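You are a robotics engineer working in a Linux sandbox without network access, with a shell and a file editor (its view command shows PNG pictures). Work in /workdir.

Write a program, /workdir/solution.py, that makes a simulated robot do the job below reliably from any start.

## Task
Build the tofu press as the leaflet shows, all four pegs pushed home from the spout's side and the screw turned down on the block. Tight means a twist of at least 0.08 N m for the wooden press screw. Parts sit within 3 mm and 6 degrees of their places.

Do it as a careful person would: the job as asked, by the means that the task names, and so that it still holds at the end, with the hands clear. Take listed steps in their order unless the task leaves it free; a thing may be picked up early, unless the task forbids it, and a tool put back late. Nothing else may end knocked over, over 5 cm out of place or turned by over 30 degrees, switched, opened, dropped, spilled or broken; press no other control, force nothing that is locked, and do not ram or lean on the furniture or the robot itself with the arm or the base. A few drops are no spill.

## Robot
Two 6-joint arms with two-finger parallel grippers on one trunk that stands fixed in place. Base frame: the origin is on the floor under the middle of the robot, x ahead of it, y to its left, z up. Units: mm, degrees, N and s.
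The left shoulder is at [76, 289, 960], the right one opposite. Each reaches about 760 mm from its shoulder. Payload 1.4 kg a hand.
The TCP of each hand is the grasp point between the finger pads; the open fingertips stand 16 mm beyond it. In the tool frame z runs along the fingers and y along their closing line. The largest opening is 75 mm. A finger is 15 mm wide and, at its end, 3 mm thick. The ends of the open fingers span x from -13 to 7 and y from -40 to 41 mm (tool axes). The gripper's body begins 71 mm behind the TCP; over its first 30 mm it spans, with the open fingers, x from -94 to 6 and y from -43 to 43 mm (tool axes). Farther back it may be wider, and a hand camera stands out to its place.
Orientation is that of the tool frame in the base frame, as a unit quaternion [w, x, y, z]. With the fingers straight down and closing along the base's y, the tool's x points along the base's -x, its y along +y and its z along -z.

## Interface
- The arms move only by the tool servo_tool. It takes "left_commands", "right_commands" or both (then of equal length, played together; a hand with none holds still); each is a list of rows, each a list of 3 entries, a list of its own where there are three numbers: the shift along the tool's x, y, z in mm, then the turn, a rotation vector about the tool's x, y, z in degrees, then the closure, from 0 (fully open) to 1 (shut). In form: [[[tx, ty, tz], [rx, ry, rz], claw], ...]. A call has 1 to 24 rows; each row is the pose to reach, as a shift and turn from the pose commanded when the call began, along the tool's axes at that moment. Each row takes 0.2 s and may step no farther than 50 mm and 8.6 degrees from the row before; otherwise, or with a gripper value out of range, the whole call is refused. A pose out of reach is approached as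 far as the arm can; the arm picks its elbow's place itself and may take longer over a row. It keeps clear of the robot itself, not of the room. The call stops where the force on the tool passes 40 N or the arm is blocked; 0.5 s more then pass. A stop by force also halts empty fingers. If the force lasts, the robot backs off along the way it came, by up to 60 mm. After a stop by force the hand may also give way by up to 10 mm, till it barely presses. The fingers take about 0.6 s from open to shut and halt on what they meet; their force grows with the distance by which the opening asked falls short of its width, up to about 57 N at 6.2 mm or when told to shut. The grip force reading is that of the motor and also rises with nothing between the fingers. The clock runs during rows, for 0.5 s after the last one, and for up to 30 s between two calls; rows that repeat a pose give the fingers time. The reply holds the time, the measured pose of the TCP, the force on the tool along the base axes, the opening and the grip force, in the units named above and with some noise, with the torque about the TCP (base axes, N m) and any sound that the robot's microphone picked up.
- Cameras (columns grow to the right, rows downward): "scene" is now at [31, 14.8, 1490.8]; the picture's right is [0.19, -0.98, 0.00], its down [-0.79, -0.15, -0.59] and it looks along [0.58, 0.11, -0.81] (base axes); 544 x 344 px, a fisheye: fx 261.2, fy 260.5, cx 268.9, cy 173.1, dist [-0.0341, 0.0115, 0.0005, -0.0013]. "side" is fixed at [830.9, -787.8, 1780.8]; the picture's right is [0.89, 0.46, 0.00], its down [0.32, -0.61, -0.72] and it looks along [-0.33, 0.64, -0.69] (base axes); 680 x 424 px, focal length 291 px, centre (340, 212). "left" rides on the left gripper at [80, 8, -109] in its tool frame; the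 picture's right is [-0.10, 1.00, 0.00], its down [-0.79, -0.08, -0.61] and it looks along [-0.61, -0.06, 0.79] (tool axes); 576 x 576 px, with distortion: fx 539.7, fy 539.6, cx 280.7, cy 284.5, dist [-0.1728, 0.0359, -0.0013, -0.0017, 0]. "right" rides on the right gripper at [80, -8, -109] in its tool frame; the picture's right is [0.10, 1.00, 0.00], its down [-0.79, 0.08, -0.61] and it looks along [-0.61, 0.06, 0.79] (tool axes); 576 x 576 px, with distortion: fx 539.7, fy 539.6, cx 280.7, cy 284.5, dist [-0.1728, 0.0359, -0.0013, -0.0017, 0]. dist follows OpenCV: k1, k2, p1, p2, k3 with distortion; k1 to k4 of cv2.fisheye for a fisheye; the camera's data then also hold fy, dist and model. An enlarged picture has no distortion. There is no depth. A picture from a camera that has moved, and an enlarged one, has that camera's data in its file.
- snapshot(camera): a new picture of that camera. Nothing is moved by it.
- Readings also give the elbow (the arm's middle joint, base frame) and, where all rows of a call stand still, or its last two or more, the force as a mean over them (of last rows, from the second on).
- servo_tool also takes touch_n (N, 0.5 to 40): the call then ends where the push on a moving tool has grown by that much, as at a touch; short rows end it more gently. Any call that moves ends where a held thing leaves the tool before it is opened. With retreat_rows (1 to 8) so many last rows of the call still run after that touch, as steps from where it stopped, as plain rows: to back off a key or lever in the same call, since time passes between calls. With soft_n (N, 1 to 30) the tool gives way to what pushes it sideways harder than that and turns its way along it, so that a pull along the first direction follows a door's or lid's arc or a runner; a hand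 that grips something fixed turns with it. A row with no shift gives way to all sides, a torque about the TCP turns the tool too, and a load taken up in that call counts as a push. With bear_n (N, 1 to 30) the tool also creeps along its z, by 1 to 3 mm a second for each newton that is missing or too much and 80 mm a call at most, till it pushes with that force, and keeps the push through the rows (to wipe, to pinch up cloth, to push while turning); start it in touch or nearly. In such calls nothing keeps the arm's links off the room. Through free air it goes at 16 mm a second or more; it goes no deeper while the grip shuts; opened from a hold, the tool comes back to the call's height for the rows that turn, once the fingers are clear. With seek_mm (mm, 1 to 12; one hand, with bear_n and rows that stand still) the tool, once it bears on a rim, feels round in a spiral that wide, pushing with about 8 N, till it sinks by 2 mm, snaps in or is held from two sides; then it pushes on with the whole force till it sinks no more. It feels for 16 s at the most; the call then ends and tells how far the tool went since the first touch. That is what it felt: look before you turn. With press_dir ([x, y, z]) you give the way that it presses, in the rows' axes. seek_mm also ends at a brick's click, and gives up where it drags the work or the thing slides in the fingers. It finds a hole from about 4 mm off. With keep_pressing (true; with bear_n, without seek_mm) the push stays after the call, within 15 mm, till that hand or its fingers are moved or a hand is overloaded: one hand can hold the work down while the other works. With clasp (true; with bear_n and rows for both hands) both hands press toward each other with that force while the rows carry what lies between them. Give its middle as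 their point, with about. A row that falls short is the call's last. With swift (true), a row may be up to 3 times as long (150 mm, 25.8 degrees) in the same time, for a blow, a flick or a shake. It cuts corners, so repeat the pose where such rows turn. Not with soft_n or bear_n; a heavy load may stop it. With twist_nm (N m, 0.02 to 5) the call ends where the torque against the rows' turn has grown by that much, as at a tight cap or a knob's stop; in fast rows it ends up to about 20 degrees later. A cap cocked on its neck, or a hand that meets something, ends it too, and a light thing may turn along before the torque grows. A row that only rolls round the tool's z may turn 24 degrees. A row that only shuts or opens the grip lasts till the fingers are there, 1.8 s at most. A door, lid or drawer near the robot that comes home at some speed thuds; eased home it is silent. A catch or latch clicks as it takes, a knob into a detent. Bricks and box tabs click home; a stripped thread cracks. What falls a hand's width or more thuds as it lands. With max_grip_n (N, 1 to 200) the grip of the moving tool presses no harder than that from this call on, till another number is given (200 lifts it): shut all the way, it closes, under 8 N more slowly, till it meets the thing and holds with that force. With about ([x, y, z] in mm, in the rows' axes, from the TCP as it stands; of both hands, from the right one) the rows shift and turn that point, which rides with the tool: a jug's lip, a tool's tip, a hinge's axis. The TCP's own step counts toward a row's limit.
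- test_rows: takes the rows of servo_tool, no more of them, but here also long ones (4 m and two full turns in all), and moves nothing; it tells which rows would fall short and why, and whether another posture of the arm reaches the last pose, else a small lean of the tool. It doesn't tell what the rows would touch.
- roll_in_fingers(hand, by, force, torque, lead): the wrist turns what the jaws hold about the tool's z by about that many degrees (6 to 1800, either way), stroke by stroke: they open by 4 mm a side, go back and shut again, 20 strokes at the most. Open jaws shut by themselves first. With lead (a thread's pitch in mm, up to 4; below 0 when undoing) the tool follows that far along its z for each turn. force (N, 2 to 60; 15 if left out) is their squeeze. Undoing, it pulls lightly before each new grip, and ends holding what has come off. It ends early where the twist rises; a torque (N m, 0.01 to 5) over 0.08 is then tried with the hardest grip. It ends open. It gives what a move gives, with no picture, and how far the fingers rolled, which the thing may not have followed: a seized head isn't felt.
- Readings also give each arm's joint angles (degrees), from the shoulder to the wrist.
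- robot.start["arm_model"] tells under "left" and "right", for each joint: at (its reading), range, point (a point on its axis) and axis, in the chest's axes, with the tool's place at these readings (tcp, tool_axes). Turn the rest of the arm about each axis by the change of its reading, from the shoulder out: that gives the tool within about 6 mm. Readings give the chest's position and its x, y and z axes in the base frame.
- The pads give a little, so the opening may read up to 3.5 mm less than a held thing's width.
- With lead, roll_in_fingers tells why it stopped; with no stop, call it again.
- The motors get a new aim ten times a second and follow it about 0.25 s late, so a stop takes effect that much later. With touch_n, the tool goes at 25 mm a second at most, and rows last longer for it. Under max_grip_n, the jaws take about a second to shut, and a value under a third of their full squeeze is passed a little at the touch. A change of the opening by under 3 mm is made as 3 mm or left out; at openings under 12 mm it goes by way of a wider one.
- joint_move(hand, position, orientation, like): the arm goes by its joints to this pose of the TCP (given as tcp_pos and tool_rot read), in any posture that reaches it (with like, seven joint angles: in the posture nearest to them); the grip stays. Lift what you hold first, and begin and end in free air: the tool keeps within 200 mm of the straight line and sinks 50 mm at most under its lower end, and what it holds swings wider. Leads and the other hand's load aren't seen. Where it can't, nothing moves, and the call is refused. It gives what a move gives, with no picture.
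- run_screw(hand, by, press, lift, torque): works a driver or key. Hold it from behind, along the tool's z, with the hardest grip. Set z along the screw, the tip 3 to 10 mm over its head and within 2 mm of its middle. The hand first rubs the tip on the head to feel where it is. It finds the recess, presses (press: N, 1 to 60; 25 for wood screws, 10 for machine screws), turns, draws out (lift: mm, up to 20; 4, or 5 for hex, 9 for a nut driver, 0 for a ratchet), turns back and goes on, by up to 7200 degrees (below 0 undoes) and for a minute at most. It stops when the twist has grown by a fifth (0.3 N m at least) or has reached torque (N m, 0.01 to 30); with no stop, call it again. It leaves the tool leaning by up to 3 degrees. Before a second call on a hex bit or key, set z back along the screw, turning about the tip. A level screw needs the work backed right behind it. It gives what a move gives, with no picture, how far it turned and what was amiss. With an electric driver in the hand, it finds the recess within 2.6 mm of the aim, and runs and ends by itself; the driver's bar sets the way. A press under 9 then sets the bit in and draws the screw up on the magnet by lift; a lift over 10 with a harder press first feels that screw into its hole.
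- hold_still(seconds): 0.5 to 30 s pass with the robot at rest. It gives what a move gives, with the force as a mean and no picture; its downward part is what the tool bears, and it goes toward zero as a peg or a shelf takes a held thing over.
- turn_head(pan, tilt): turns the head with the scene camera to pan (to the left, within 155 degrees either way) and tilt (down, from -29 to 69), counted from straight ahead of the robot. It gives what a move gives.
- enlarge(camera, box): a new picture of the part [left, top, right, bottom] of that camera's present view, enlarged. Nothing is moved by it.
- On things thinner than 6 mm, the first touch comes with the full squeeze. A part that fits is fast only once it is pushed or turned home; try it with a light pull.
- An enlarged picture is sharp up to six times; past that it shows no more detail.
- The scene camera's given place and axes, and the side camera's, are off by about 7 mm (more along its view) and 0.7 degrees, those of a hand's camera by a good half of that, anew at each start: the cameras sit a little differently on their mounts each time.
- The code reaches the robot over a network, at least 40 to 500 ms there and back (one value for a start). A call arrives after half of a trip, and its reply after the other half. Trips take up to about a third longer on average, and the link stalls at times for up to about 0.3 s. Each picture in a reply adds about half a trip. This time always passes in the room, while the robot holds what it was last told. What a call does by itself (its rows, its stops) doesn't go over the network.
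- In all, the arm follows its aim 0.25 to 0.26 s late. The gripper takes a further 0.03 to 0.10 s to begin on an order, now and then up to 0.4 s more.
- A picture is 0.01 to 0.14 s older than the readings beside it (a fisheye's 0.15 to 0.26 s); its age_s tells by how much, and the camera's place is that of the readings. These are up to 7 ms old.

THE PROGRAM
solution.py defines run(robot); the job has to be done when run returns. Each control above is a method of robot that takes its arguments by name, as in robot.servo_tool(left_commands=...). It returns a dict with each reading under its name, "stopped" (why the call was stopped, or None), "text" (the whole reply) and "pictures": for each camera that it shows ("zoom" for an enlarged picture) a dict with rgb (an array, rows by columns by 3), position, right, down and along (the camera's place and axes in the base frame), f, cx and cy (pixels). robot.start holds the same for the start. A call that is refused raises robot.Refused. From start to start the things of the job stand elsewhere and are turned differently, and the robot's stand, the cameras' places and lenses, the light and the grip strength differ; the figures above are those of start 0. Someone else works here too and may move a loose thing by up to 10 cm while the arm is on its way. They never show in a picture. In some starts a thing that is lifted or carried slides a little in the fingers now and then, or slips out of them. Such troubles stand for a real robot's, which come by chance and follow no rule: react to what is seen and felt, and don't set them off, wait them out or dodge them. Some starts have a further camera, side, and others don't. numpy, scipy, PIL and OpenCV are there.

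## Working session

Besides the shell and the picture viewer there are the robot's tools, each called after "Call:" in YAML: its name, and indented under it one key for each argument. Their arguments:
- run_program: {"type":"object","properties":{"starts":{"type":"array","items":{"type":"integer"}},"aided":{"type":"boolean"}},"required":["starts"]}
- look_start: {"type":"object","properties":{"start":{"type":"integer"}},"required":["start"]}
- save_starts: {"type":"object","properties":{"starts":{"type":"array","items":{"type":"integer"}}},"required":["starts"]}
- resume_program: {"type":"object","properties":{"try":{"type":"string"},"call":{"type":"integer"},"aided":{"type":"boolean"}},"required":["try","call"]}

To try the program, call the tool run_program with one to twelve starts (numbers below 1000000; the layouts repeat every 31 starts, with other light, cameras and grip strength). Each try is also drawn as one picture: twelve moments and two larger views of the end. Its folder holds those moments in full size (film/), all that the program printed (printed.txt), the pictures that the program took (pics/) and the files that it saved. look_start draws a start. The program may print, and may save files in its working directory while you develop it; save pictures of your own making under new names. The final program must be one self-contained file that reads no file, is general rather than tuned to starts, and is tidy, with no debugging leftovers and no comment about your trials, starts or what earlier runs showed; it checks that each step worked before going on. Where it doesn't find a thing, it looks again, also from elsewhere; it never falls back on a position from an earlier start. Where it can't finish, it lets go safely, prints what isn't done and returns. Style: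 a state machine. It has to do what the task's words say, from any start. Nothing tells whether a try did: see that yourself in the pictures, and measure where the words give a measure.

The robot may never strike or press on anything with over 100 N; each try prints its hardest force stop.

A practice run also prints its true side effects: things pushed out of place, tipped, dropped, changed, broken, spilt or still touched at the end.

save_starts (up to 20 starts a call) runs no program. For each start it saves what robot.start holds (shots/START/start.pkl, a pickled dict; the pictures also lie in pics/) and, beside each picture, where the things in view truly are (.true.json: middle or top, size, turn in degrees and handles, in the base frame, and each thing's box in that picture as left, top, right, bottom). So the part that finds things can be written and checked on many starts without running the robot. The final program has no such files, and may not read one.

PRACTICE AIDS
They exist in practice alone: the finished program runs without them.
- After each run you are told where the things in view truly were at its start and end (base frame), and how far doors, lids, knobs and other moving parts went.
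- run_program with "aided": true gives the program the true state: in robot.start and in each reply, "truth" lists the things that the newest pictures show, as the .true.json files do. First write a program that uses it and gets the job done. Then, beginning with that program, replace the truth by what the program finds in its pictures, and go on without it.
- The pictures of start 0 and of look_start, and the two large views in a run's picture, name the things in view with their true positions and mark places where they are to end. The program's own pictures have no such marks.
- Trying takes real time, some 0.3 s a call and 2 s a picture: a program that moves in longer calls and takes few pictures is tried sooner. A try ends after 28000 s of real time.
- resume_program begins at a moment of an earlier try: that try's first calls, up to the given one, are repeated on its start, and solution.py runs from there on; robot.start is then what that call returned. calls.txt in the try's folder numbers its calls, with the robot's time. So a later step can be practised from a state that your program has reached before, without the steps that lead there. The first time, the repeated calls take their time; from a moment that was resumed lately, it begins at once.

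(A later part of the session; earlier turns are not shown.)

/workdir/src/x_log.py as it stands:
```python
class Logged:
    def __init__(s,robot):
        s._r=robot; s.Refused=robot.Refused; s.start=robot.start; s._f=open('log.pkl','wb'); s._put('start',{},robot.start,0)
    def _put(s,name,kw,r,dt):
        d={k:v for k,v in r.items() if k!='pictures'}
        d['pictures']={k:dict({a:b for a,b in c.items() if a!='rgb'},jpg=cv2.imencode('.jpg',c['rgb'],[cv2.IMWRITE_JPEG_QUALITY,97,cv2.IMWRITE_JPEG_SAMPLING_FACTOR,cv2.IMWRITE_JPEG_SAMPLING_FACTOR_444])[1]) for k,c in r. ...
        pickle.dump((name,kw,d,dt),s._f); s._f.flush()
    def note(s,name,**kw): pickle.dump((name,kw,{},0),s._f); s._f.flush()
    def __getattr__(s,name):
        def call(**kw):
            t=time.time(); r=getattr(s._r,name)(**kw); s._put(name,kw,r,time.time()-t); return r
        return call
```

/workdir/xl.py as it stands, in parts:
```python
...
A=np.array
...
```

Call:
run_program:
  starts: [1,3,4,6,7,8,9,10,11,13,15,16]
  aided: true

```text
start 1: the program ran to its end; ended at 126 s after 108 calls; force stops 0; side effects: none; picture: runs/005_start1/film.png
truly, at the start (base frame, mm): tofu press base middle [538.0, -38.0, 771.0], turned -91.0 degrees; long side board middle [613.0, 288.0, 781.0], turned -88.0 degrees; long side board middle [558.0, 286.0, 781.0], turned -88.0 degrees; short end board middle [501.0, 329.0, 777.0], turned -88.0 degrees; short end board middle [446.0, 327.0, 777.0], turned -88.0 degrees; slatted drain grate middle [357.0, -336.0, 755.0], turned -88.0 degrees; press lid middle [460.0, -332.0, 776.0], turned -88.0 degrees; round pressure block middle [479.0, 186.0, 760.0], turned -167.0 degrees; press upright middle [605.0, -328.0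, 757.0], turned 2.0 degrees; press upright middle [543.0, -331.0, 757.0], turned 2.0 degrees; cross beam middle [475.0, -463.0, 758.0], turned 2.0 degrees; locking peg middle [364.0, 380.0, 755.0], turned -88.0 degrees; locking peg middle [366.0, 336.0, 755.0], turned -88.0 degrees; locking peg middle [368.0, 292.0, 755.0], turned -88.0 degrees; locking peg middle [370.0, 248.0, 755.0], turned -88.0 degrees; wooden press screw middle [337.0, -92.0, 749.0], turned -141.0 degrees
truly, at the end (base frame, mm): tofu press base middle [538.0, -38.0, 771.0], turned -91.0 degrees; long side board middle [613.0, 288.0, 781.0], turned -88.0 degrees; long side board middle [558.0, 286.0, 781.0], turned -88.0 degrees; short end board middle [501.0, 329.0, 777.0], turned -88.0 degrees; short end board middle [446.0, 327.0, 777.0], turned -88.0 degrees; slatted drain grate middle [357.0, -336.0, 755.0], turned -88.0 degrees; press lid middle [460.0, -332.0, 776.0], turned -88.0 degrees; round pressure block middle [479.0, 186.0, 760.0], turned -167.0 degrees; press upright middle [605.0, -328.0, 757.0], turned 2.0 degrees; press upright middle [543.0, -331.0, 757.0], turned 2.0 degrees; cross beam middle [475.0, -463.0, 758.0], turned 2.0 degrees; locking peg middle [364.0, 380.0, 755.0], turned -88.0 degrees; locking peg middle [366.0, 336.0, 755.0], turned -88.0 degrees; locking peg middle [368.0, 292.0, 755.0], turned -88.0 degrees; locking peg middle [370.0, 248.0, 755.0], turned -88.0 degrees; wooden press screw middle [337.0, -92.0, 749.0], turned -141.0 degrees
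(array([  44.87151599,   18.5300429 ,  132.99885696, -132.23105734,
        122.05948966,  -56.58834315]), np.float64(-44.231057340114006))
(array([  43.15371109,   31.66281541,  119.98782917, -131.35181487,
        121.47759015, -144.68724399]), np.float64(-43.351814870463954))
(array([  34.24719272,   19.42171362,  140.31512079, -134.7279225 ,
        118.03833   ,   44.78189927]), np.float64(-46.72792250440412))
(array([  45.80882394,   25.32843378,  124.95726066, -131.54616422,
        122.36494602, -102.63569738]), np.float64(-43.54616422073235))
total real 260.70576572418213

start 3: the program ran to its end; ended at 109 s after 99 calls; force stops 0; side effects: none; picture: runs/005_start3/film.png
truly, at the start (base frame, mm): tofu press base middle [570.0, 10.0, 771.0], turned -90.0 degrees; long side board middle [670.0, 325.0, 781.0], turned -90.0 degrees; long side board middle [615.0, 325.0, 781.0], turned -90.0 degrees; short end board middle [560.0, 370.0, 777.0], turned -90.0 degrees; short end board middle [505.0, 370.0, 777.0], turned -90.0 degrees; slatted drain grate middle [392.0, -112.0, 748.0], turned -176.0 degrees; press lid middle [508.0, -276.0, 776.0], turned -93.0 degrees; round pressure block middle [408.0, 4.0, 753.0], turned 51.0 degrees; press upright middle [653.0, -286.0, 757.0], turned -3.0 degrees; press upright middle [591.0, -283.0, 757.0], turned -3.0 degrees; cross beam middle [510.0, -408.0, 758.0], turned -3.0 degrees; locking peg middle [425.0, 427.0, 755.0], turned -90.0 degrees; locking peg middle [425.0, 383.0, 755.0], turned -90.0 degrees; locking peg middle [425.0, 339.0, 755.0], turned -90.0 degrees; locking peg middle [425.0, 295.0, 755.0], turned -90.0 degrees; wooden press screw middle [397.0, 104.0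, 749.0], turned -113.0 degrees
truly, at the end (base frame, mm): tofu press base middle [570.0, 10.0, 771.0], turned -90.0 degrees; long side board middle [670.0, 325.0, 781.0], turned -90.0 degrees; long side board middle [615.0, 325.0, 781.0], turned -90.0 degrees; short end board middle [560.0, 370.0, 777.0], turned -90.0 degrees; short end board middle [505.0, 370.0, 777.0], turned -90.0 degrees; slatted drain grate middle [392.0, -112.0, 748.0], turned -176.0 degrees; press lid middle [508.0, -276.0, 776.0], turned -93.0 degrees; round pressure block middle [408.0, 4.0, 753.0], turned 51.0 degrees; press upright middle [653.0, -286.0, 757.0], turned -3.0 degrees; press upright middle [591.0, -283.0, 757.0], turned -3.0 degrees; cross beam middle [510.0, -408.0, 758.0], turned -3.0 degrees; locking peg middle [425.0, 427.0, 755.0], turned -90.0 degrees; locking peg middle [425.0, 383.0, 755.0], turned -90.0 degrees; locking peg middle [425.0, 339.0, 755.0], turned -90.0 degrees; locking peg middle [425.0, 295.0, 755.0], turned -90.0 degrees; wooden press screw middle [397.0, 104.0, 749.0], turned -113.0 degrees
total real 202.2430305480957

start 4: the program ran to its end; ended at 105 s after 99 calls; force stops 0; side effects: none; picture: runs/005_start4/film.png
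truly, at the start (base frame, mm): tofu press base middle [594.0, 14.0, 771.0], turned -93.0 degrees; long side board middle [661.0, 338.0, 781.0], turned -90.0 degrees; long side board middle [606.0, 338.0, 781.0], turned -90.0 degrees; short end board middle [552.0, 384.0, 777.0], turned -90.0 degrees; short end board middle [497.0, 384.0, 777.0], turned -90.0 degrees; slatted drain grate middle [384.0, -101.0, 748.0], turned -109.0 degrees; press lid middle [512.0, -277.0, 776.0], turned -94.0 degrees; round pressure block middle [419.0, 153.0, 753.0], turned 17.0 degrees; press upright middle [656.0, -289.0, 757.0], turned -4.0 degrees; press upright middle [594.0, -285.0, 757.0], turned -4.0 degrees; cross beam middle [512.0, -409.0, 758.0], turned -4.0 degrees; locking peg middle [417.0, 441.0, 755.0], turned -90.0 degrees; locking peg middle [417.0, 397.0, 755.0], turned -90.0 degrees; locking peg middle [417.0, 353.0, 755.0], turned -90.0 degrees; locking peg middle [416.0, 309.0, 755.0], turned -90.0 degrees; wooden press screw middle [423.0, 68.0, 749.0], turned 87.0 degrees
truly, at the end (base frame, mm): tofu press base middle [594.0, 14.0, 771.0], turned -93.0 degrees; long side board middle [661.0, 338.0, 781.0], turned -90.0 degrees; long side board middle [606.0, 338.0, 781.0], turned -90.0 degrees; short end board middle [552.0, 384.0, 777.0], turned -90.0 degrees; short end board middle [497.0, 384.0, 777.0], turned -90.0 degrees; slatted drain grate middle [384.0, -101.0, 748.0], turned -109.0 degrees; press lid middle [512.0, -277.0, 776.0], turned -94.0 degrees; round pressure block middle [419.0, 153.0, 753.0], turned 17.0 degrees; press upright middle [656.0, -289.0, 757.0], turned -4.0 degrees; press upright middle [594.0, -285.0, 757.0], turned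 -4.0 degrees; cross beam middle [512.0, -409.0, 758.0], turned -4.0 degrees; locking peg middle [417.0, 441.0, 755.0], turned -90.0 degrees; locking peg middle [417.0, 397.0, 755.0], turned -90.0 degrees; locking peg middle [417.0, 353.0, 755.0], turned -90.0 degrees; locking peg middle [416.0, 309.0, 755.0], turned -90.0 degrees; wooden press screw middle [423.0, 68.0, 749.0], turned 87.0 degrees
total real 192.43966245651245

start 6: the program ran to its end; ended at 113 s after 99 calls; force stops 0; side effects: none; picture: runs/005_start6/film.png
truly, at the start (base frame, mm): tofu press base middle [469.0, -140.0, 771.0], turned -90.0 degrees; long side board middle [570.0, 175.0, 781.0], turned -90.0 degrees; long side board middle [515.0, 175.0, 781.0], turned -90.0 degrees; short end board middle [460.0, 220.0, 777.0], turned -90.0 degrees; short end board middle [405.0, 220.0, 777.0], turned -90.0 degrees; slatted drain grate middle [288.0, -226.0, 748.0], turned -178.0 degrees; press lid middle [415.0, -421.0, 776.0], turned -87.0 degrees; round pressure block middle [430.0, 92.0, 760.0], turned -90.0 degrees; press upright middle [560.0, -415.0, 757.0], turned 3.0 degrees; press upright middle [498.0, -418.0, 757.0], turned 3.0 degrees; cross beam middle [433.0, -552.0, 758.0], turned 3.0 degrees; locking peg middle [325.0, 277.0, 755.0], turned -90.0 degrees; locking peg middle [325.0, 233.0, 755.0], turned -90.0 degrees; locking peg middle [325.0, 189.0, 755.0], turned -90.0 degrees; locking peg middle [325.0, 145.0, 755.0], turned -90.0 degrees; wooden press screw middle [476.0, 380.0, 749.0], turned -38.0 degrees
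truly, at the end (base frame, mm): tofu press base middle [469.0, -140.0, 771.0], turned -90.0 degrees; long side board middle [570.0, 175.0, 781.0], turned -90.0 degrees; long side board middle [515.0, 175.0, 781.0], turned -90.0 degrees; short end board middle [460.0, 220.0, 777.0], turned -90.0 degrees; short end board middle [405.0, 220.0, 777.0], turned -90.0 degrees; slatted drain grate middle [288.0, -226.0, 748.0], turned -178.0 degrees; press lid middle [415.0, -421.0, 776.0], turned -87.0 degrees; round pressure block middle [430.0, 92.0, 760.0], turned -90.0 degrees; press upright middle [560.0, -415.0, 757.0], turned 3.0 degrees; press upright middle [498.0, -418.0, 757.0], turned 3.0 degrees; cross beam middle [433.0, -552.0, 758.0], turned 3.0 degrees; locking peg middle [325.0, 277.0, 755.0], turned -90.0 degrees; locking peg middle [325.0, 233.0, 755.0], turned -90.0 degrees; locking peg middle [325.0, 189.0, 755.0], turned -90.0 degrees; locking peg middle [325.0, 145.0, 755.0], turned -90.0 degrees; wooden press screw middle [476.0, 380.0, 749.0], turned -38.0 degrees
total real 239.89507222175598

start 7: the program ran to its end; ended at 102 s after 99 calls; force stops 0; side effects: none; picture: runs/005_start7/film.png
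truly, at the start (base frame, mm): tofu press base middle [532.0, 12.0, 771.0], turned -88.0 degrees; long side board middle [620.0, 325.0, 781.0], turned -90.0 degrees; long side board middle [565.0, 325.0, 781.0], turned -90.0 degrees; short end board middle [510.0, 370.0, 777.0], turned -90.0 degrees; short end board middle [455.0, 370.0, 777.0], turned -90.0 degrees; slatted drain grate middle [369.0, -279.0, 755.0], turned -91.0 degrees; press lid middle [472.0, -281.0, 776.0], turned -91.0 degrees; round pressure block middle [358.0, 106.0, 753.0], turned -24.0 degrees; press upright middle [617.0, -285.0, 757.0], turned -1.0 degrees; press upright middle [555.0, -284.0, 757.0], turned -1.0 degrees; cross beam middle [479.0, -413.0, 758.0], turned -1.0 degrees; locking peg middle [375.0, 427.0, 755.0], turned -90.0 degrees; locking peg middle [375.0, 383.0, 755.0], turned -90.0 degrees; locking peg middle [375.0, 339.0, 755.0], turned -90.0 degrees; locking peg middle [375.0, 295.0, 755.0], turned -90.0 degrees; wooden press screw middle [372.0, 183.0, 772.0], turned 114.0 degrees
truly, at the end (base frame, mm): tofu press base middle [532.0, 12.0, 771.0], turned -88.0 degrees; long side board middle [620.0, 325.0, 781.0], turned -90.0 degrees; long side board middle [565.0, 325.0, 781.0], turned -90.0 degrees; short end board middle [510.0, 370.0, 777.0], turned -90.0 degrees; short end board middle [455.0, 370.0, 777.0], turned -90.0 degrees; slatted drain grate middle [369.0, -279.0, 755.0], turned -91.0 degrees; press lid middle [472.0, -281.0, 776.0], turned -91.0 degrees; round pressure block middle [358.0, 106.0, 753.0], turned -24.0 degrees; press upright middle [617.0, -285.0, 757.0], turned -1.0 degrees; press upright middle [555.0, -284.0, 757.0],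 turned -1.0 degrees; cross beam middle [479.0, -413.0, 758.0], turned -1.0 degrees; locking peg middle [375.0, 427.0, 755.0], turned -90.0 degrees; locking peg middle [375.0, 383.0, 755.0], turned -90.0 degrees; locking peg middle [375.0, 339.0, 755.0], turned -90.0 degrees; locking peg middle [375.0, 295.0, 755.0], turned -90.0 degrees; wooden press screw middle [372.0, 183.0, 772.0], turned 114.0 degrees
total real 158.32807445526123

start 8: the program ran to its end; ended at 96 s after 99 calls; force stops 0; side effects: none; picture: runs/005_start8/film.png
truly, at the start (base frame, mm): tofu press base middle [575.0, 59.0, 771.0], turned -90.0 degrees; long side board middle [663.0, 373.0, 781.0], turned -91.0 degrees; long side board middle [608.0, 374.0, 781.0], turned -91.0 degrees; short end board middle [553.0, 419.0, 777.0], turned -91.0 degrees; short end board middle [498.0, 420.0, 777.0], turned -91.0 degrees; slatted drain grate middle [415.0, -232.0, 755.0], turned 85.0 degrees; press lid middle [511.0, -232.0, 776.0], turned -94.0 degrees; round pressure block middle [370.0, 170.0, 753.0], turned 18.0 degrees; press upright middle [656.0, -243.0, 757.0], turned -4.0 degrees; press upright middle [594.0, -239.0, 757.0], turned -4.0 degrees; cross beam middle [513.0, -364.0, 758.0], turned -4.0 degrees; locking peg middle [419.0, 478.0, 755.0], turned -91.0 degrees; locking peg middle [419.0, 434.0, 755.0], turned -91.0 degrees; locking peg middle [418.0, 390.0, 755.0], turned -91.0 degrees; locking peg middle [418.0, 346.0, 755.0], turned -91.0 degrees; wooden press screw middle [384.0, 52.0, 749.0], turned 57.0 degrees
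truly, at the end (base frame, mm): tofu press base middle [575.0, 59.0, 771.0], turned -90.0 degrees; long side board middle [663.0, 373.0, 781.0], turned -91.0 degrees; long side board middle [608.0, 374.0, 781.0], turned -91.0 degrees; short end board middle [553.0, 419.0, 777.0], turned -91.0 degrees; short end board middle [498.0, 420.0, 777.0], turned -91.0 degrees; slatted drain grate middle [415.0, -232.0, 755.0], turned 85.0 degrees; press lid middle [511.0, -232.0, 776.0], turned -94.0 degrees; round pressure block middle [370.0, 170.0, 753.0], turned 18.0 degrees; press upright middle [656.0, -243.0, 757.0], turned -4.0 degrees; press upright middle [594.0, -239.0, 757.0], turned -4.0 degrees; cross beam middle [513.0, -364.0, 758.0], turned -4.0 degrees; locking peg middle [419.0, 478.0, 755.0], turned -91.0 degrees; locking peg middle [419.0, 434.0, 755.0], turned -91.0 degrees; locking peg middle [418.0, 390.0, 755.0], turned -91.0 degrees; locking peg middle [418.0, 346.0, 755.0], turned -91.0 degrees; wooden press screw middle [384.0, 52.0, 749.0], turned 57.0 degrees
total real 215.63796997070312

start 9: the program ran to its end; ended at 88 s after 99 calls; force stops 0; side effects: none; picture: runs/005_start9/film.png
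truly, at the start (base frame, mm): tofu press base middle [563.0, -50.0, 771.0], turned -90.0 degrees; long side board middle [657.0, 273.0, 781.0], turned -90.0 degrees; long side board middle [602.0, 273.0, 781.0], turned -90.0 degrees; short end board middle [547.0, 318.0, 777.0], turned -90.0 degrees; short end board middle [492.0, 318.0, 777.0], turned -90.0 degrees; slatted drain grate middle [412.0, -340.0, 755.0], turned -86.0 degrees; press lid middle [514.0, -333.0, 776.0], turned -86.0 degrees; round pressure block middle [527.0, 179.0, 760.0], turned 10.0 degrees; press upright middle [659.0, -326.0, 757.0], turned 4.0 degrees; press upright middle [597.0, -330.0, 757.0], turned 4.0 degrees; cross beam middle [533.0, -464.0, 758.0], turned 4.0 degrees; locking peg middle [412.0, 375.0, 755.0], turned -90.0 degrees; locking peg middle [412.0, 331.0, 755.0], turned -90.0 degrees; locking peg middle [412.0, 287.0, 755.0], turned -90.0 degrees; locking peg middle [412.0, 243.0, 755.0], turned -90.0 degrees; wooden press screw middle [394.0, 68.0, 749.0], turned -1.0 degrees
truly, at the end (base frame, mm): tofu press base middle [563.0, -50.0, 771.0], turned -90.0 degrees; long side board middle [657.0, 273.0, 781.0], turned -90.0 degrees; long side board middle [602.0, 273.0, 781.0], turned -90.0 degrees; short end board middle [547.0, 318.0, 777.0], turned -90.0 degrees; short end board middle [492.0, 318.0, 777.0], turned -90.0 degrees; slatted drain grate middle [412.0, -340.0, 755.0], turned -86.0 degrees; press lid middle [514.0, -333.0, 776.0], turned -86.0 degrees; round pressure block middle [527.0, 179.0, 760.0], turned 10.0 degrees; press upright middle [659.0, -326.0, 757.0], turned 4.0 degrees; press upright middle [597.0, -330.0, 757.0], turned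 4.0 degrees; cross beam middle [533.0, -464.0, 758.0], turned 4.0 degrees; locking peg middle [412.0, 375.0, 755.0], turned -90.0 degrees; locking peg middle [412.0, 331.0, 755.0], turned -90.0 degrees; locking peg middle [412.0, 287.0, 755.0], turned -90.0 degrees; locking peg middle [412.0, 243.0, 755.0], turned -90.0 degrees; wooden press screw middle [394.0, 68.0, 749.0], turned -1.0 degrees
total real 148.84608602523804

start 10: the program ran to its end; ended at 84 s after 99 calls; force stops 0; side effects: none; picture: runs/005_start10/film.png
truly, at the start (base frame, mm): tofu press base middle [501.0, -33.0, 771.0], turned -86.0 degrees; long side board middle [620.0, 275.0, 781.0], turned -90.0 degrees; long side board middle [565.0, 275.0, 781.0], turned -90.0 degrees; short end board middle [510.0, 320.0, 777.0], turned -90.0 degrees; short end board middle [455.0, 320.0, 777.0], turned -90.0 degrees; slatted drain grate middle [356.0, -327.0, 755.0], turned -90.0 degrees; press lid middle [459.0, -326.0, 776.0], turned -90.0 degrees; round pressure block middle [294.0, 172.0, 753.0], turned -22.0 degrees; press upright middle [604.0, -327.0, 757.0], turned 0.0 degrees; press upright middle [542.0, -327.0, 757.0], turned 0.0 degrees; cross beam middle [471.0, -458.0, 758.0], turned 0.0 degrees; locking peg middle [375.0, 377.0, 755.0], turned -90.0 degrees; locking peg middle [375.0, 333.0, 755.0], turned -90.0 degrees; locking peg middle [375.0, 289.0, 755.0], turned -90.0 degrees; locking peg middle [375.0, 245.0, 755.0], turned -90.0 degrees; wooden press screw middle [337.0, -6.0, 749.0], turned -12.0 degrees
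truly, at the end (base frame, mm): tofu press base middle [501.0, -33.0, 771.0], turned -86.0 degrees; long side board middle [620.0, 275.0, 781.0], turned -90.0 degrees; long side board middle [565.0, 275.0, 781.0], turned -90.0 degrees; short end board middle [510.0, 320.0, 777.0], turned -90.0 degrees; short end board middle [455.0, 320.0, 777.0], turned -90.0 degrees; slatted drain grate middle [356.0, -327.0, 755.0], turned -90.0 degrees; press lid middle [459.0, -326.0, 776.0], turned -90.0 degrees; round pressure block middle [294.0, 172.0, 753.0], turned -22.0 degrees; press upright middle [604.0, -327.0, 757.0], turned 0.0 degrees; press upright middle [542.0, -327.0, 757.0], turned 0.0 degrees; cross beam middle [471.0, -458.0, 758.0], turned 0.0 degrees; locking peg middle [375.0, 377.0, 755.0], turned -90.0 degrees; locking peg middle [375.0, 333.0, 755.0], turned -90.0 degrees; locking peg middle [375.0, 289.0, 755.0], turned -90.0 degrees; locking peg middle [375.0, 245.0, 755.0], turned -90.0 degrees; wooden press screw middle [337.0, -6.0, 749.0], turned -12.0 degrees
total real 142.55253911018372

start 11: the program ran to its end; ended at 105 s after 99 calls; force stops 0; side effects: none; picture: runs/005_start11/film.png
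truly, at the start (base frame, mm): tofu press base middle [535.0, -89.0, 771.0], turned -88.0 degrees; long side board middle [620.0, 225.0, 781.0], turned -90.0 degrees; long side board middle [565.0, 225.0, 781.0], turned -90.0 degrees; short end board middle [510.0, 270.0, 777.0], turned -90.0 degrees; short end board middle [455.0, 270.0, 777.0], turned -90.0 degrees; slatted drain grate middle [349.0, -371.0, 755.0], turned -88.0 degrees; press lid middle [452.0, -368.0, 776.0], turned -88.0 degrees; round pressure block middle [355.0, -51.0, 753.0], turned 73.0 degrees; press upright middle [597.0, -365.0, 757.0], turned 2.0 degrees; press upright middle [535.0, -367.0, 757.0], turned 2.0 degrees; cross beam middle [466.0, -499.0, 758.0], turned 2.0 degrees; locking peg middle [375.0, 327.0, 755.0], turned -90.0 degrees; locking peg middle [375.0, 283.0, 755.0], turned -90.0 degrees; locking peg middle [375.0, 239.0, 755.0], turned -90.0 degrees; locking peg middle [375.0, 195.0, 755.0], turned -90.0 degrees; wooden press screw middle [288.0, 120.0, 749.0], turned -117.0 degrees
truly, at the end (base frame, mm): tofu press base middle [535.0, -89.0, 771.0], turned -88.0 degrees; long side board middle [620.0, 225.0, 781.0], turned -90.0 degrees; long side board middle [565.0, 225.0, 781.0], turned -90.0 degrees; short end board middle [510.0, 270.0, 777.0], turned -90.0 degrees; short end board middle [455.0, 270.0, 777.0], turned -90.0 degrees; slatted drain grate middle [349.0, -371.0, 755.0], turned -88.0 degrees; press lid middle [452.0, -368.0, 776.0], turned -88.0 degrees; round pressure block middle [355.0, -51.0, 753.0], turned 73.0 degrees; press upright middle [597.0, -365.0, 757.0], turned 2.0 degrees; press upright middle [535.0, -367.0, 757.0], turned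 2.0 degrees; cross beam middle [466.0, -499.0, 758.0], turned 2.0 degrees; locking peg middle [375.0, 327.0, 755.0], turned -90.0 degrees; locking peg middle [375.0, 283.0, 755.0], turned -90.0 degrees; locking peg middle [375.0, 239.0, 755.0], turned -90.0 degrees; locking peg middle [375.0, 195.0, 755.0], turned -90.0 degrees; wooden press screw middle [288.0, 120.0, 749.0], turned -117.0 degrees
total real 189.9794192314148

start 13: the program ran to its end; ended at 110 s after 99 calls; force stops 0; side effects: none; picture: runs/005_start13/film.png
truly, at the start (base frame, mm): tofu press base middle [573.0, -50.0, 771.0], turned -89.0 degrees; long side board middle [670.0, 275.0, 781.0], turned -90.0 degrees; long side board middle [615.0, 275.0, 781.0], turned -90.0 degrees; short end board middle [560.0, 320.0, 777.0], turned -90.0 degrees; short end board middle [505.0, 320.0, 777.0], turned -90.0 degrees; slatted drain grate middle [414.0, -316.0, 755.0], turned -91.0 degrees; press lid middle [517.0, -317.0, 776.0], turned -91.0 degrees; round pressure block middle [359.0, 53.0, 753.0], turned -94.0 degrees; press upright middle [662.0, -322.0, 757.0], turned -1.0 degrees; press upright middle [600.0, -321.0, 757.0], turned -1.0 degrees; cross beam middle [525.0, -450.0, 758.0], turned -1.0 degrees; locking peg middle [425.0, 377.0, 755.0], turned -90.0 degrees; locking peg middle [425.0, 333.0, 755.0], turned -90.0 degrees; locking peg middle [425.0, 289.0, 755.0], turned -90.0 degrees; locking peg middle [425.0, 245.0, 755.0], turned -90.0 degrees; wooden press screw middle [479.0, 513.0, 749.0], turned -157.0 degrees
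truly, at the end (base frame, mm): tofu press base middle [573.0, -50.0, 771.0], turned -89.0 degrees; long side board middle [670.0, 275.0, 781.0], turned -90.0 degrees; long side board middle [615.0, 275.0, 781.0], turned -90.0 degrees; short end board middle [560.0, 320.0, 777.0], turned -90.0 degrees; short end board middle [505.0, 320.0, 777.0], turned -90.0 degrees; slatted drain grate middle [414.0, -316.0, 755.0], turned -91.0 degrees; press lid middle [517.0, -317.0, 776.0], turned -91.0 degrees; round pressure block middle [359.0, 53.0, 753.0], turned -94.0 degrees; press upright middle [662.0, -322.0, 757.0], turned -1.0 degrees; press upright middle [600.0, -321.0, 757.0], turned -1.0 degrees; cross beam middle [525.0, -450.0, 758.0], turned -1.0 degrees; locking peg middle [425.0, 377.0, 755.0], turned -90.0 degrees; locking peg middle [425.0, 333.0, 755.0], turned -90.0 degrees; locking peg middle [425.0, 289.0, 755.0], turned -90.0 degrees; locking peg middle [425.0, 245.0, 755.0], turned -90.0 degrees; wooden press screw middle [479.0, 513.0, 749.0], turned -157.0 degrees
total real 164.5116834640503

start 15: the program ran to its end; ended at 91 s after 99 calls; force stops 0; side effects: none; picture: runs/005_start15/film.png
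truly, at the start (base frame, mm): tofu press base middle [574.0, 9.0, 771.0], turned -94.0 degrees; long side board middle [670.0, 325.0, 781.0], turned -90.0 degrees; long side board middle [615.0, 325.0, 781.0], turned -90.0 degrees; short end board middle [560.0, 370.0, 777.0], turned -90.0 degrees; short end board middle [505.0, 370.0, 777.0], turned -90.0 degrees; slatted drain grate middle [422.0, -265.0, 755.0], turned -90.0 degrees; press lid middle [525.0, -265.0, 776.0], turned -90.0 degrees; round pressure block middle [384.0, 63.0, 753.0], turned 149.0 degrees; press upright middle [670.0, -267.0, 757.0], turned 0.0 degrees; press upright middle [608.0, -267.0, 757.0], turned 0.0 degrees; cross beam middle [535.0, -397.0, 758.0], turned 0.0 degrees; locking peg middle [425.0, 427.0, 755.0], turned -90.0 degrees; locking peg middle [425.0, 383.0, 755.0], turned -90.0 degrees; locking peg middle [425.0, 339.0, 755.0], turned -90.0 degrees; locking peg middle [425.0, 295.0, 755.0], turned -90.0 degrees; wooden press screw middle [470.0, 539.0, 749.0], turned -74.0 degrees
truly, at the end (base frame, mm): tofu press base middle [574.0, 9.0, 771.0], turned -94.0 degrees; long side board middle [670.0, 325.0, 781.0], turned -90.0 degrees; long side board middle [615.0, 325.0, 781.0], turned -90.0 degrees; short end board middle [560.0, 370.0, 777.0], turned -90.0 degrees; short end board middle [505.0, 370.0, 777.0], turned -90.0 degrees; slatted drain grate middle [422.0, -265.0, 755.0], turned -90.0 degrees; press lid middle [525.0, -265.0, 776.0], turned -90.0 degrees; round pressure block middle [384.0, 63.0, 753.0], turned 149.0 degrees; press upright middle [670.0, -267.0, 757.0], turned 0.0 degrees; press upright middle [608.0, -267.0, 757.0], turned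 0.0 degrees; cross beam middle [535.0, -397.0, 758.0], turned 0.0 degrees; locking peg middle [425.0, 427.0, 755.0], turned -90.0 degrees; locking peg middle [425.0, 383.0, 755.0], turned -90.0 degrees; locking peg middle [425.0, 339.0, 755.0], turned -90.0 degrees; locking peg middle [425.0, 295.0, 755.0], turned -90.0 degrees; wooden press screw middle [470.0, 539.0, 749.0], turned -74.0 degrees
total real 184.8089668750763

start 16: the program ran to its end; ended at 84 s after 99 calls; force stops 0; side effects: none; picture: runs/005_start16/film.png
truly, at the start (base frame, mm): tofu press base middle [536.0, -35.0, 771.0], turned -86.0 degrees; long side board middle [620.0, 275.0, 781.0], turned -90.0 degrees; long side board middle [565.0, 275.0, 781.0], turned -90.0 degrees; short end board middle [510.0, 320.0, 777.0], turned -90.0 degrees; short end board middle [455.0, 320.0, 777.0], turned -90.0 degrees; slatted drain grate middle [357.0, -365.0, 755.0], turned -80.0 degrees; press lid middle [456.0, -338.0, 776.0], turned -89.0 degrees; round pressure block middle [360.0, -51.0, 753.0], turned -78.0 degrees; press upright middle [601.0, -338.0, 757.0], turned 1.0 degrees; press upright middle [539.0, -339.0, 757.0], turned 1.0 degrees; cross beam middle [467.0, -469.0, 758.0], turned 1.0 degrees; locking peg middle [375.0, 377.0, 755.0], turned -90.0 degrees; locking peg middle [375.0, 333.0, 755.0], turned -90.0 degrees; locking peg middle [375.0, 289.0, 755.0], turned -90.0 degrees; locking peg middle [375.0, 245.0, 755.0], turned -90.0 degrees; wooden press screw middle [277.0, 372.0, 749.0], turned 85.0 degrees
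truly, at the end (base frame, mm): tofu press base middle [536.0, -35.0, 771.0], turned -86.0 degrees; long side board middle [620.0, 275.0, 781.0], turned -90.0 degrees; long side board middle [565.0, 275.0, 781.0], turned -90.0 degrees; short end board middle [510.0, 320.0, 777.0], turned -90.0 degrees; short end board middle [455.0, 320.0, 777.0], turned -90.0 degrees; slatted drain grate middle [357.0, -365.0, 755.0], turned -80.0 degrees; press lid middle [456.0, -338.0, 776.0], turned -89.0 degrees; round pressure block middle [360.0, -51.0, 753.0], turned -78.0 degrees; press upright middle [601.0, -338.0, 757.0], turned 1.0 degrees; press upright middle [539.0, -339.0, 757.0], turned 1.0 degrees; cross beam middle [467.0, -469.0, 758.0], turned 1.0 degrees; locking peg middle [375.0, 377.0, 755.0], turned -90.0 degrees; locking peg middle [375.0, 333.0, 755.0], turned -90.0 degrees; locking peg middle [375.0, 289.0, 755.0], turned -90.0 degrees; locking peg middle [375.0, 245.0, 755.0], turned -90.0 degrees; wooden press screw middle [277.0, 372.0, 749.0], turned 85.0 degrees
total real 204.1896619796753
```

```bash
cd /workdir; ls -l --time-style=full-iso runs/005*/solution.py runs/005*/log.pkl | awk '{print $5,$7,$9}' | paste - -
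```

```text
6957324 17:29:06.064379773 runs/005_start1/log.pkl	7695 17:24:43.967466539 runs/005_start1/solution.py
6770028 17:30:14.396376704 runs/005_start10/log.pkl	7695 17:27:50.583201102 runs/005_start10/solution.py
6311196 17:29:24.414040842 runs/005_start11/log.pkl	7695 17:26:13.192216137 runs/005_start11/solution.py
6203632 17:30:32.096375909 runs/005_start13/log.pkl	7695 17:27:46.285376234 runs/005_start13/solution.py
7105944 17:29:27.512937069 runs/005_start15/log.pkl	7695 17:26:21.384046137 runs/005_start15/solution.py
6513989 17:28:15.908606761 runs/005_start16/log.pkl	7695 17:24:50.710460630 runs/005_start16/solution.py
6545212 17:29:39.180378285 runs/005_start3/log.pkl	7695 17:26:15.710184129 runs/005_start3/solution.py
6393155 17:29:35.704378441 runs/005_start4/log.pkl	7695 17:26:21.836886128 runs/005_start4/solution.py
7075134 17:28:48.640992130 runs/005_start6/log.pkl	7695 17:24:47.529596206 runs/005_start6/solution.py
6218323 17:30:29.869953376 runs/005_start7/log.pkl	7695 17:27:50.331711489 runs/005_start7/solution.py
6381366 17:28:25.028381615 runs/005_start8/log.pkl	7695 17:24:48.360377118 runs/005_start8/solution.py
6837206 17:30:19.661571641 runs/005_start9/log.pkl	7695 17:27:49.410711544 runs/005_start9/solution.py
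```

```bash
cd /workdir
cat > bp.py <<'E'
from xl import *
np.set_printoptions(precision=1,suppress=True,linewidth=150)
def L(n): return pickle.load(open(f'runs/004_start0/{n}.pkl','rb'))
def bp(c,uv,z):
    d=c['along']+c['right']*(uv[0]-c['cx'])/c['f']+c['down']*(uv[1]-c['cy'])/c['f']
    return c['position']+d*(z-c['position'][2])/d[2]
def bpx(c,uv,P,n):
    d=c['along']+c['right']*(uv[0]-c['cx'])/c['f']+c['down']*(uv[1]-c['cy'])/c['f']
    return c['position']+d*((P-c['position'])@n)/(d@n)
h0,h1=L('h00'),L('h01')
z=764
C=A([bp(h0,(63,163),z),bp(h0,(97,480),z),bp(h1,(343,97),z),bp(h1,(461,384),z)])
O=C.mean(0); y=(C[0]+C[1]-C[2]-C[3]); y/=np.linalg.norm(y); x=np.cross(y,[0,0,1]); R=np.c_[x,y,[0,0,1]]
f=lambda P:(P-O)@R+[0,0,z-740]
print(O,f(C)); print('bottom',f(bpx(h0,(101,511),C[1],x)))
for n,c,uv,zz in [('sock',h0,(80,225),802),('sock',h0,(193,210),802),('sock',h0,(203,282),802),('sock',h0,(85,298),802),('in',h0,(96,238),802),('in',h0,(180,228),802),('in',h0,(184,268),802),('in',h0,(99,279),802),('foot',h0,(90,344),z),('foot',h0,(208,328),z),('gr',h0,(198,199),z),('gr',h0,(200,222),z),('gr',h0,(225,365),z),('gr',h0,(227,390),z),('dr',h0,(400,209),z),('dr',h0,(426,206),z),('sp',h0,(438,434),z-2),('sp',h0,(448,480),z-2),('sp',h0,(509,473),z-2),('sp',h0,(494,474),z-2)]: print(n,f(bp(c,uv,zz)))
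S=bp(h0,(203,282),802); print('hole',f(bpx(h0,(148,314),S,x)),f(bpx(h0,(136,315),S,x)))
h=L('h02'); P=A([bp(h,u,815) for u in [(9,312),(53,308),(84,310),(394,288),(427,286),(469,283)]]); print('long',P-P[0]); 
for u in [(417,333),(488,379),(141,340),(212,334),(284,329),(355,324),(157,367),(225,362),(295,358),(364,353),(360,404),(402,401),(360,387)]: print(bpx(h,u,P[0],A([1,0.017,0]))-P[0])
h=L('h03'); P=A([bp(h,u,807) for u in [(40,322),(413,296)]]); print('short',P-P[0])
for u in [(89,403),(137,400),(112,362),(148,359),(353,343),(384,341),(447,374),(189,343),(243,339),(295,335),(205,370)]: print(bpx(h,u,P[0],A([1,0.017,0]))-P[0])
print('rack',[bp(h,u,747)-P[0] for u in [(173,414),(223,411),(302,404),(352,401)]],[bp(h,u,757)-P[0] for u in [(168,396),(170,382)]])
h=L('h06'); P=A([bp(h,u,767) for u in [(107,354),(355,338),(352,332),(458,325),(443,294),(97,297),(160,324),(404,315),(149,324)]]); print('upr',P-P[0])
h=L('h07'); P=A([bp(h,u,757) for u in [(112,395),(419,380),(67,238)]]); print('lid',P-P[0],[bp(h,u,757)-P[0] for u in[(144,330),(352,319),(129,291)]],[bp(h,u,795)-P[0] for u in[(159,279),(378,268),(148,240)]])
h=L('h08'); P=A([bp(h,u,763) for u in [(110,372),(451,352),(57,183),(100,207),(347,195),(368,241),(126,289),(383,276),(404,325),(142,339)]]); print('grate',P-P[0])
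h=L('h10'); P=A([bp(h,u,769) for u in [(246,375),(354,369),(229,284),(285,281),(312,337),(257,340),(132,40),(109,34),(156,46)]]); print('beam',P-P[0])
h=L('h04'); print('tray',[bp(h,u,751) for u in[(57,428),(70,417)]],'rest',[bp(h,u,751) for u in[(150,245),(155,223)]],'peg',[bp(h,u,755.5) for u in[(148,361),(160,305),(197,180)]])
h=L('h05'); print('tray',[bp(h,u,751) for u in[(414,408)]],'rest',[bp(h,u,751) for u in[(192,252)]],'holder',[bp(h,u,771) for u in[(240,294),(338,288),(343,202),(248,208),(291,247),(264,249)]],[bp(h,u,747) for u in[(245,321),(343,315)]],'peg',[bp(h,u,755.5) for u in[(136,372)]])
h=L('h02'); print('tray',[bp(h,u,751) for u in[(20,255)]])
h=L('h06'); print('rtray',[bp(h,u,751) for u in[(25,197)]]); h=L('h08'); print([bp(h,u,751) for u in[(44,426)]]); h=L('h10'); print([bp(h,u,751) for u in[(395,425)]])
h=L('h11'); print('screw',[bp(h,u,758) for u in[(342,295),(496,288),(498,342),(345,348)]],[bp(h,u,749) for u in[(408,190),(386,220),(433,218),(394,285),(436,283)]])
E
python3 bp.py
```

```text
[593.1 -77.4 764. ] [[  86.1  157.    24. ]
 [ -86.1  155.8   24. ]
 [  85.  -155.8   24. ]
 [ -85.  -157.    24. ]]
bottom [-86.1 156.5  -0.4]
sock [ 17.4 150.6  62. ]
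sock [ 16.7 101.3  62. ]
sock [-22.5 101.7  62. ]
sock [-21.8 151.6  62. ]
in [  9.1 144.4  62. ]
in [  7.9 108.1  62. ]
in [-13.8 108.8  62. ]
in [-13. 145.  62.]
foot [-18.4 153.   24. ]
foot [-19.3 101.4  24. ]
gr [53.1 97.1 24. ]
gr [39.6 97.8 24. ]
gr [-39.8  96.6  24. ]
gr [-52.5  97.4  24. ]
dr [30.4  6.1 24. ]
dr [29.9 -6.  24. ]
sp [-88.9  12.8  22. ]
sp [-111.1   13.2   22. ]
sp [-112.4  -12.4   22. ]
sp [-111.8   -6.1   22. ]
hole [-22.5 126.5  45.2] [-22.5 131.6  45.8]
long [[   0.     0.     0. ]
 [   0.6  -18.2    0. ]
 [  -1.6  -31.5    0. ]
 [  -0.8 -161.6    0. ]
 [  -0.9 -175.7    0. ]
 [  -0.8 -193.5    0. ]]
[   2.8 -164.5  -36.8]
[   3.2 -189.8  -74.8]
[  0.8 -47.7 -26.1]
[  1.3 -78.1 -25.9]
[   1.9 -108.9  -26.4]
[   2.4 -139.4  -26.9]
[  0.8 -49.3 -46. ]
[  1.3 -78.7 -46.4]
[   1.9 -108.9  -47.6]
[   2.4 -139.1  -48.1]
[   2.2 -129.9  -85.7]
[   2.5 -148.8  -86.1]
[   2.3 -132.4  -72.9]
short [[   0.     0.     0. ]
 [  -0.5 -142.5    0. ]]
[ -0.    2.5 -62.2]
[  0.3 -16.3 -63.2]
[  0.3 -16.3 -33. ]
[  0.5 -30.2 -33.1]
[   1.9 -110.3  -34.7]
[   2.1 -122.5  -35.3]
[   2.4 -141.1  -64.7]
[  0.8 -49.  -24.1]
[  1.2 -69.8 -24.6]
[  1.5 -90.  -25.1]
[  0.8 -48.9 -45. ]
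rack [array([ -9.3, -33.9, -60. ]), array([ -9.7, -53.9, -60. ]), array([ -9.2, -85.4, -60. ]), array([  -9.6, -105.5,  -60. ])] [array([ -6.8, -34.5, -50. ]), array([ -0.5, -33.8, -50. ])]
upr [[   0.     0.     0. ]
 [  -0.8 -112.9    0. ]
 [   2.6 -112.8    0. ]
 [   2.3 -161.7    0. ]
 [  19.9 -161.7    0. ]
 [  31.6   -4.     0. ]
 [  14.2  -28.2    0. ]
 [   9.8 -139.5    0. ]
 [  14.6  -23.3    0. ]]
lid [[   0.     0.     0. ]
 [  -4.  -128.7    0. ]
 [  77.    -3.5    0. ]] [array([ 28.9, -22.7,   0. ]), array([  26.7, -112.3,    0. ]), array([ 48.2, -22.3,   0. ])] [array([ 29.4, -20.2,  38. ]), array([  26.9, -111.6,   38. ]), array([ 48.3, -21.7,  38. ])]
grate [[   0.     0.     0. ]
 [  -3.3 -130.2    0. ]
 [  77.3   -4.1    0. ]
 [  65.7  -17.9    0. ]
 [  62.4 -117.6    0. ]
 [  42.7 -117.8    0. ]
 [  31.4  -16.8    0. ]
 [  28.1 -117.5    0. ]
 [   8.4 -117.2    0. ]
 [  11.4  -16.2    0. ]]
beam [[  0.    0.    0. ]
 [ -1.2 -42.2   0. ]
 [ 36.3 -11.5   0. ]
 [ 35.7 -34.1   0. ]
 [ 12.5 -32.8   0. ]
 [ 13.1 -11.1   0. ]
 [149.2 -24.4   0. ]
 [153.  -15.9   0. ]
 [145.4 -33.4   0. ]]
tray [array([359.4, 376. , 751. ]), array([363. , 372.5, 751. ])] rest [array([427.3, 361.4, 751. ]), array([436.3, 361.9, 751. ])] peg [array([379.4, 347.7, 755.5]), array([400.6, 349. , 755.5]), array([450.7, 348.1, 755.5])]
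tray [array([359.8, 110.1, 751. ])] rest [array([428.5, 199.6, 751. ])] holder [array([399.8, 174.1, 771. ]), array([399. , 137.7, 771. ]), array([433.9, 138.4, 771. ]), array([434.5, 174.8, 771. ]), array([417. , 156.7, 771. ]), array([417. , 166.9, 771. ])] [array([400.5, 176.9, 747. ]), array([399.7, 139.7, 747. ])] peg [array([380.1, 213.1, 755.5])]
tray [array([689.7, 375.1, 751. ])]
rtray [array([ 664.7, -277.9,  751. ])]
[array([ 334.6, -268.4,  751. ])]
[array([ 327.3, -531.2,  751. ])]
screw [array([397.8, -55.3, 758. ]), array([ 395.6, -114.9,  758. ]), array([ 374.2, -112.3,  758. ]), array([376.8, -54.4, 758. ])] [array([444.3, -87.1, 749. ]), array([432.1, -76.7, 749. ]), array([431.3, -95.6, 749. ]), array([404.5, -76.6, 749. ]), array([403.9, -93.1, 749. ])]
```

```bash
cd /workdir; cat > lg.py <<'E'
import pickle,cv2,numpy as np
def load(d):
    out=[]; f=open(d if d.endswith('.pkl') else d+'/log.pkl','rb')
    while True:
        try: out.append(pickle.load(f))
        except Exception: return out
def pic(c):
    c=dict(c); c['rgb']=cv2.imdecode(c['jpg'],1); return c
def shots(L,cam=None):
    """(camera, picture, last readings)"""
    last=None; out=[]
    for n,kw,r,dt in L:
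        if 'left_tcp_pos' in r: last=r
        if n=='enlarge' and (cam is None or kw['camera']==cam): out.append((kw['camera'],pic(r['pictures']['zoom']),last))
    return out
def sheet(ims,cols,name,scale=1):
    ims=[cv2.resize(i,None,fx=scale,fy=scale,interpolation=cv2.INTER_AREA if scale<1 else cv2.INTER_CUBIC) for i in ims]
    H=max(i.shape[0] for i in ims); W=max(i.shape[1] for i in ims); M=np.zeros(((len(ims)+cols-1)//cols*H,cols*W,3),np.uint8)
    for k,i in enumerate(ims): M[k//cols*H:k//cols*H+i.shape[0],k%cols*W:k%cols*W+i.shape[1]]=i
    cv2.imwrite('/workdir/pics/'+name+'.png',M[:,:,::-1])
E
python3 -c "
from lg import *
L=load('runs/005_start1'); S=shots(L,'scene')
print([list(r.keys()) for n,kw,r,dt in L if n=='enlarge'][0])
for s in S: print(s[1]['f'],s[1]['cx'],s[1]['cy'],s[1]['rgb'].shape)
s=shots(L,'left')[0]; print(s[1]['f'],s[1]['cx'],s[1]['cy'])
sheet([s[1]['rgb'] for s in S[-4:]+S[:1]+S[1:2]],3,'m')"
```

```text
['stopped', 'text', '1.27 times; it has an f, cx and cy of its own', 'truth', 'pictures']
332.9 269.3 268.5 (544, 544, 3)
1064.4 221.0 127.5 (544, 544, 3)
923.2 636.2 158.2 (544, 544, 3)
849.6 -149.4 145.6 (544, 544, 3)
1116.8 751.4 437.2 (544, 544, 3)
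1145.6 729.8 434.1 (544, 544, 3)
1090.5 786.6 400.2 (544, 544, 3)
1138.3 732.7 438.7 (544, 544, 3)
480.0 278.2 282.8
```

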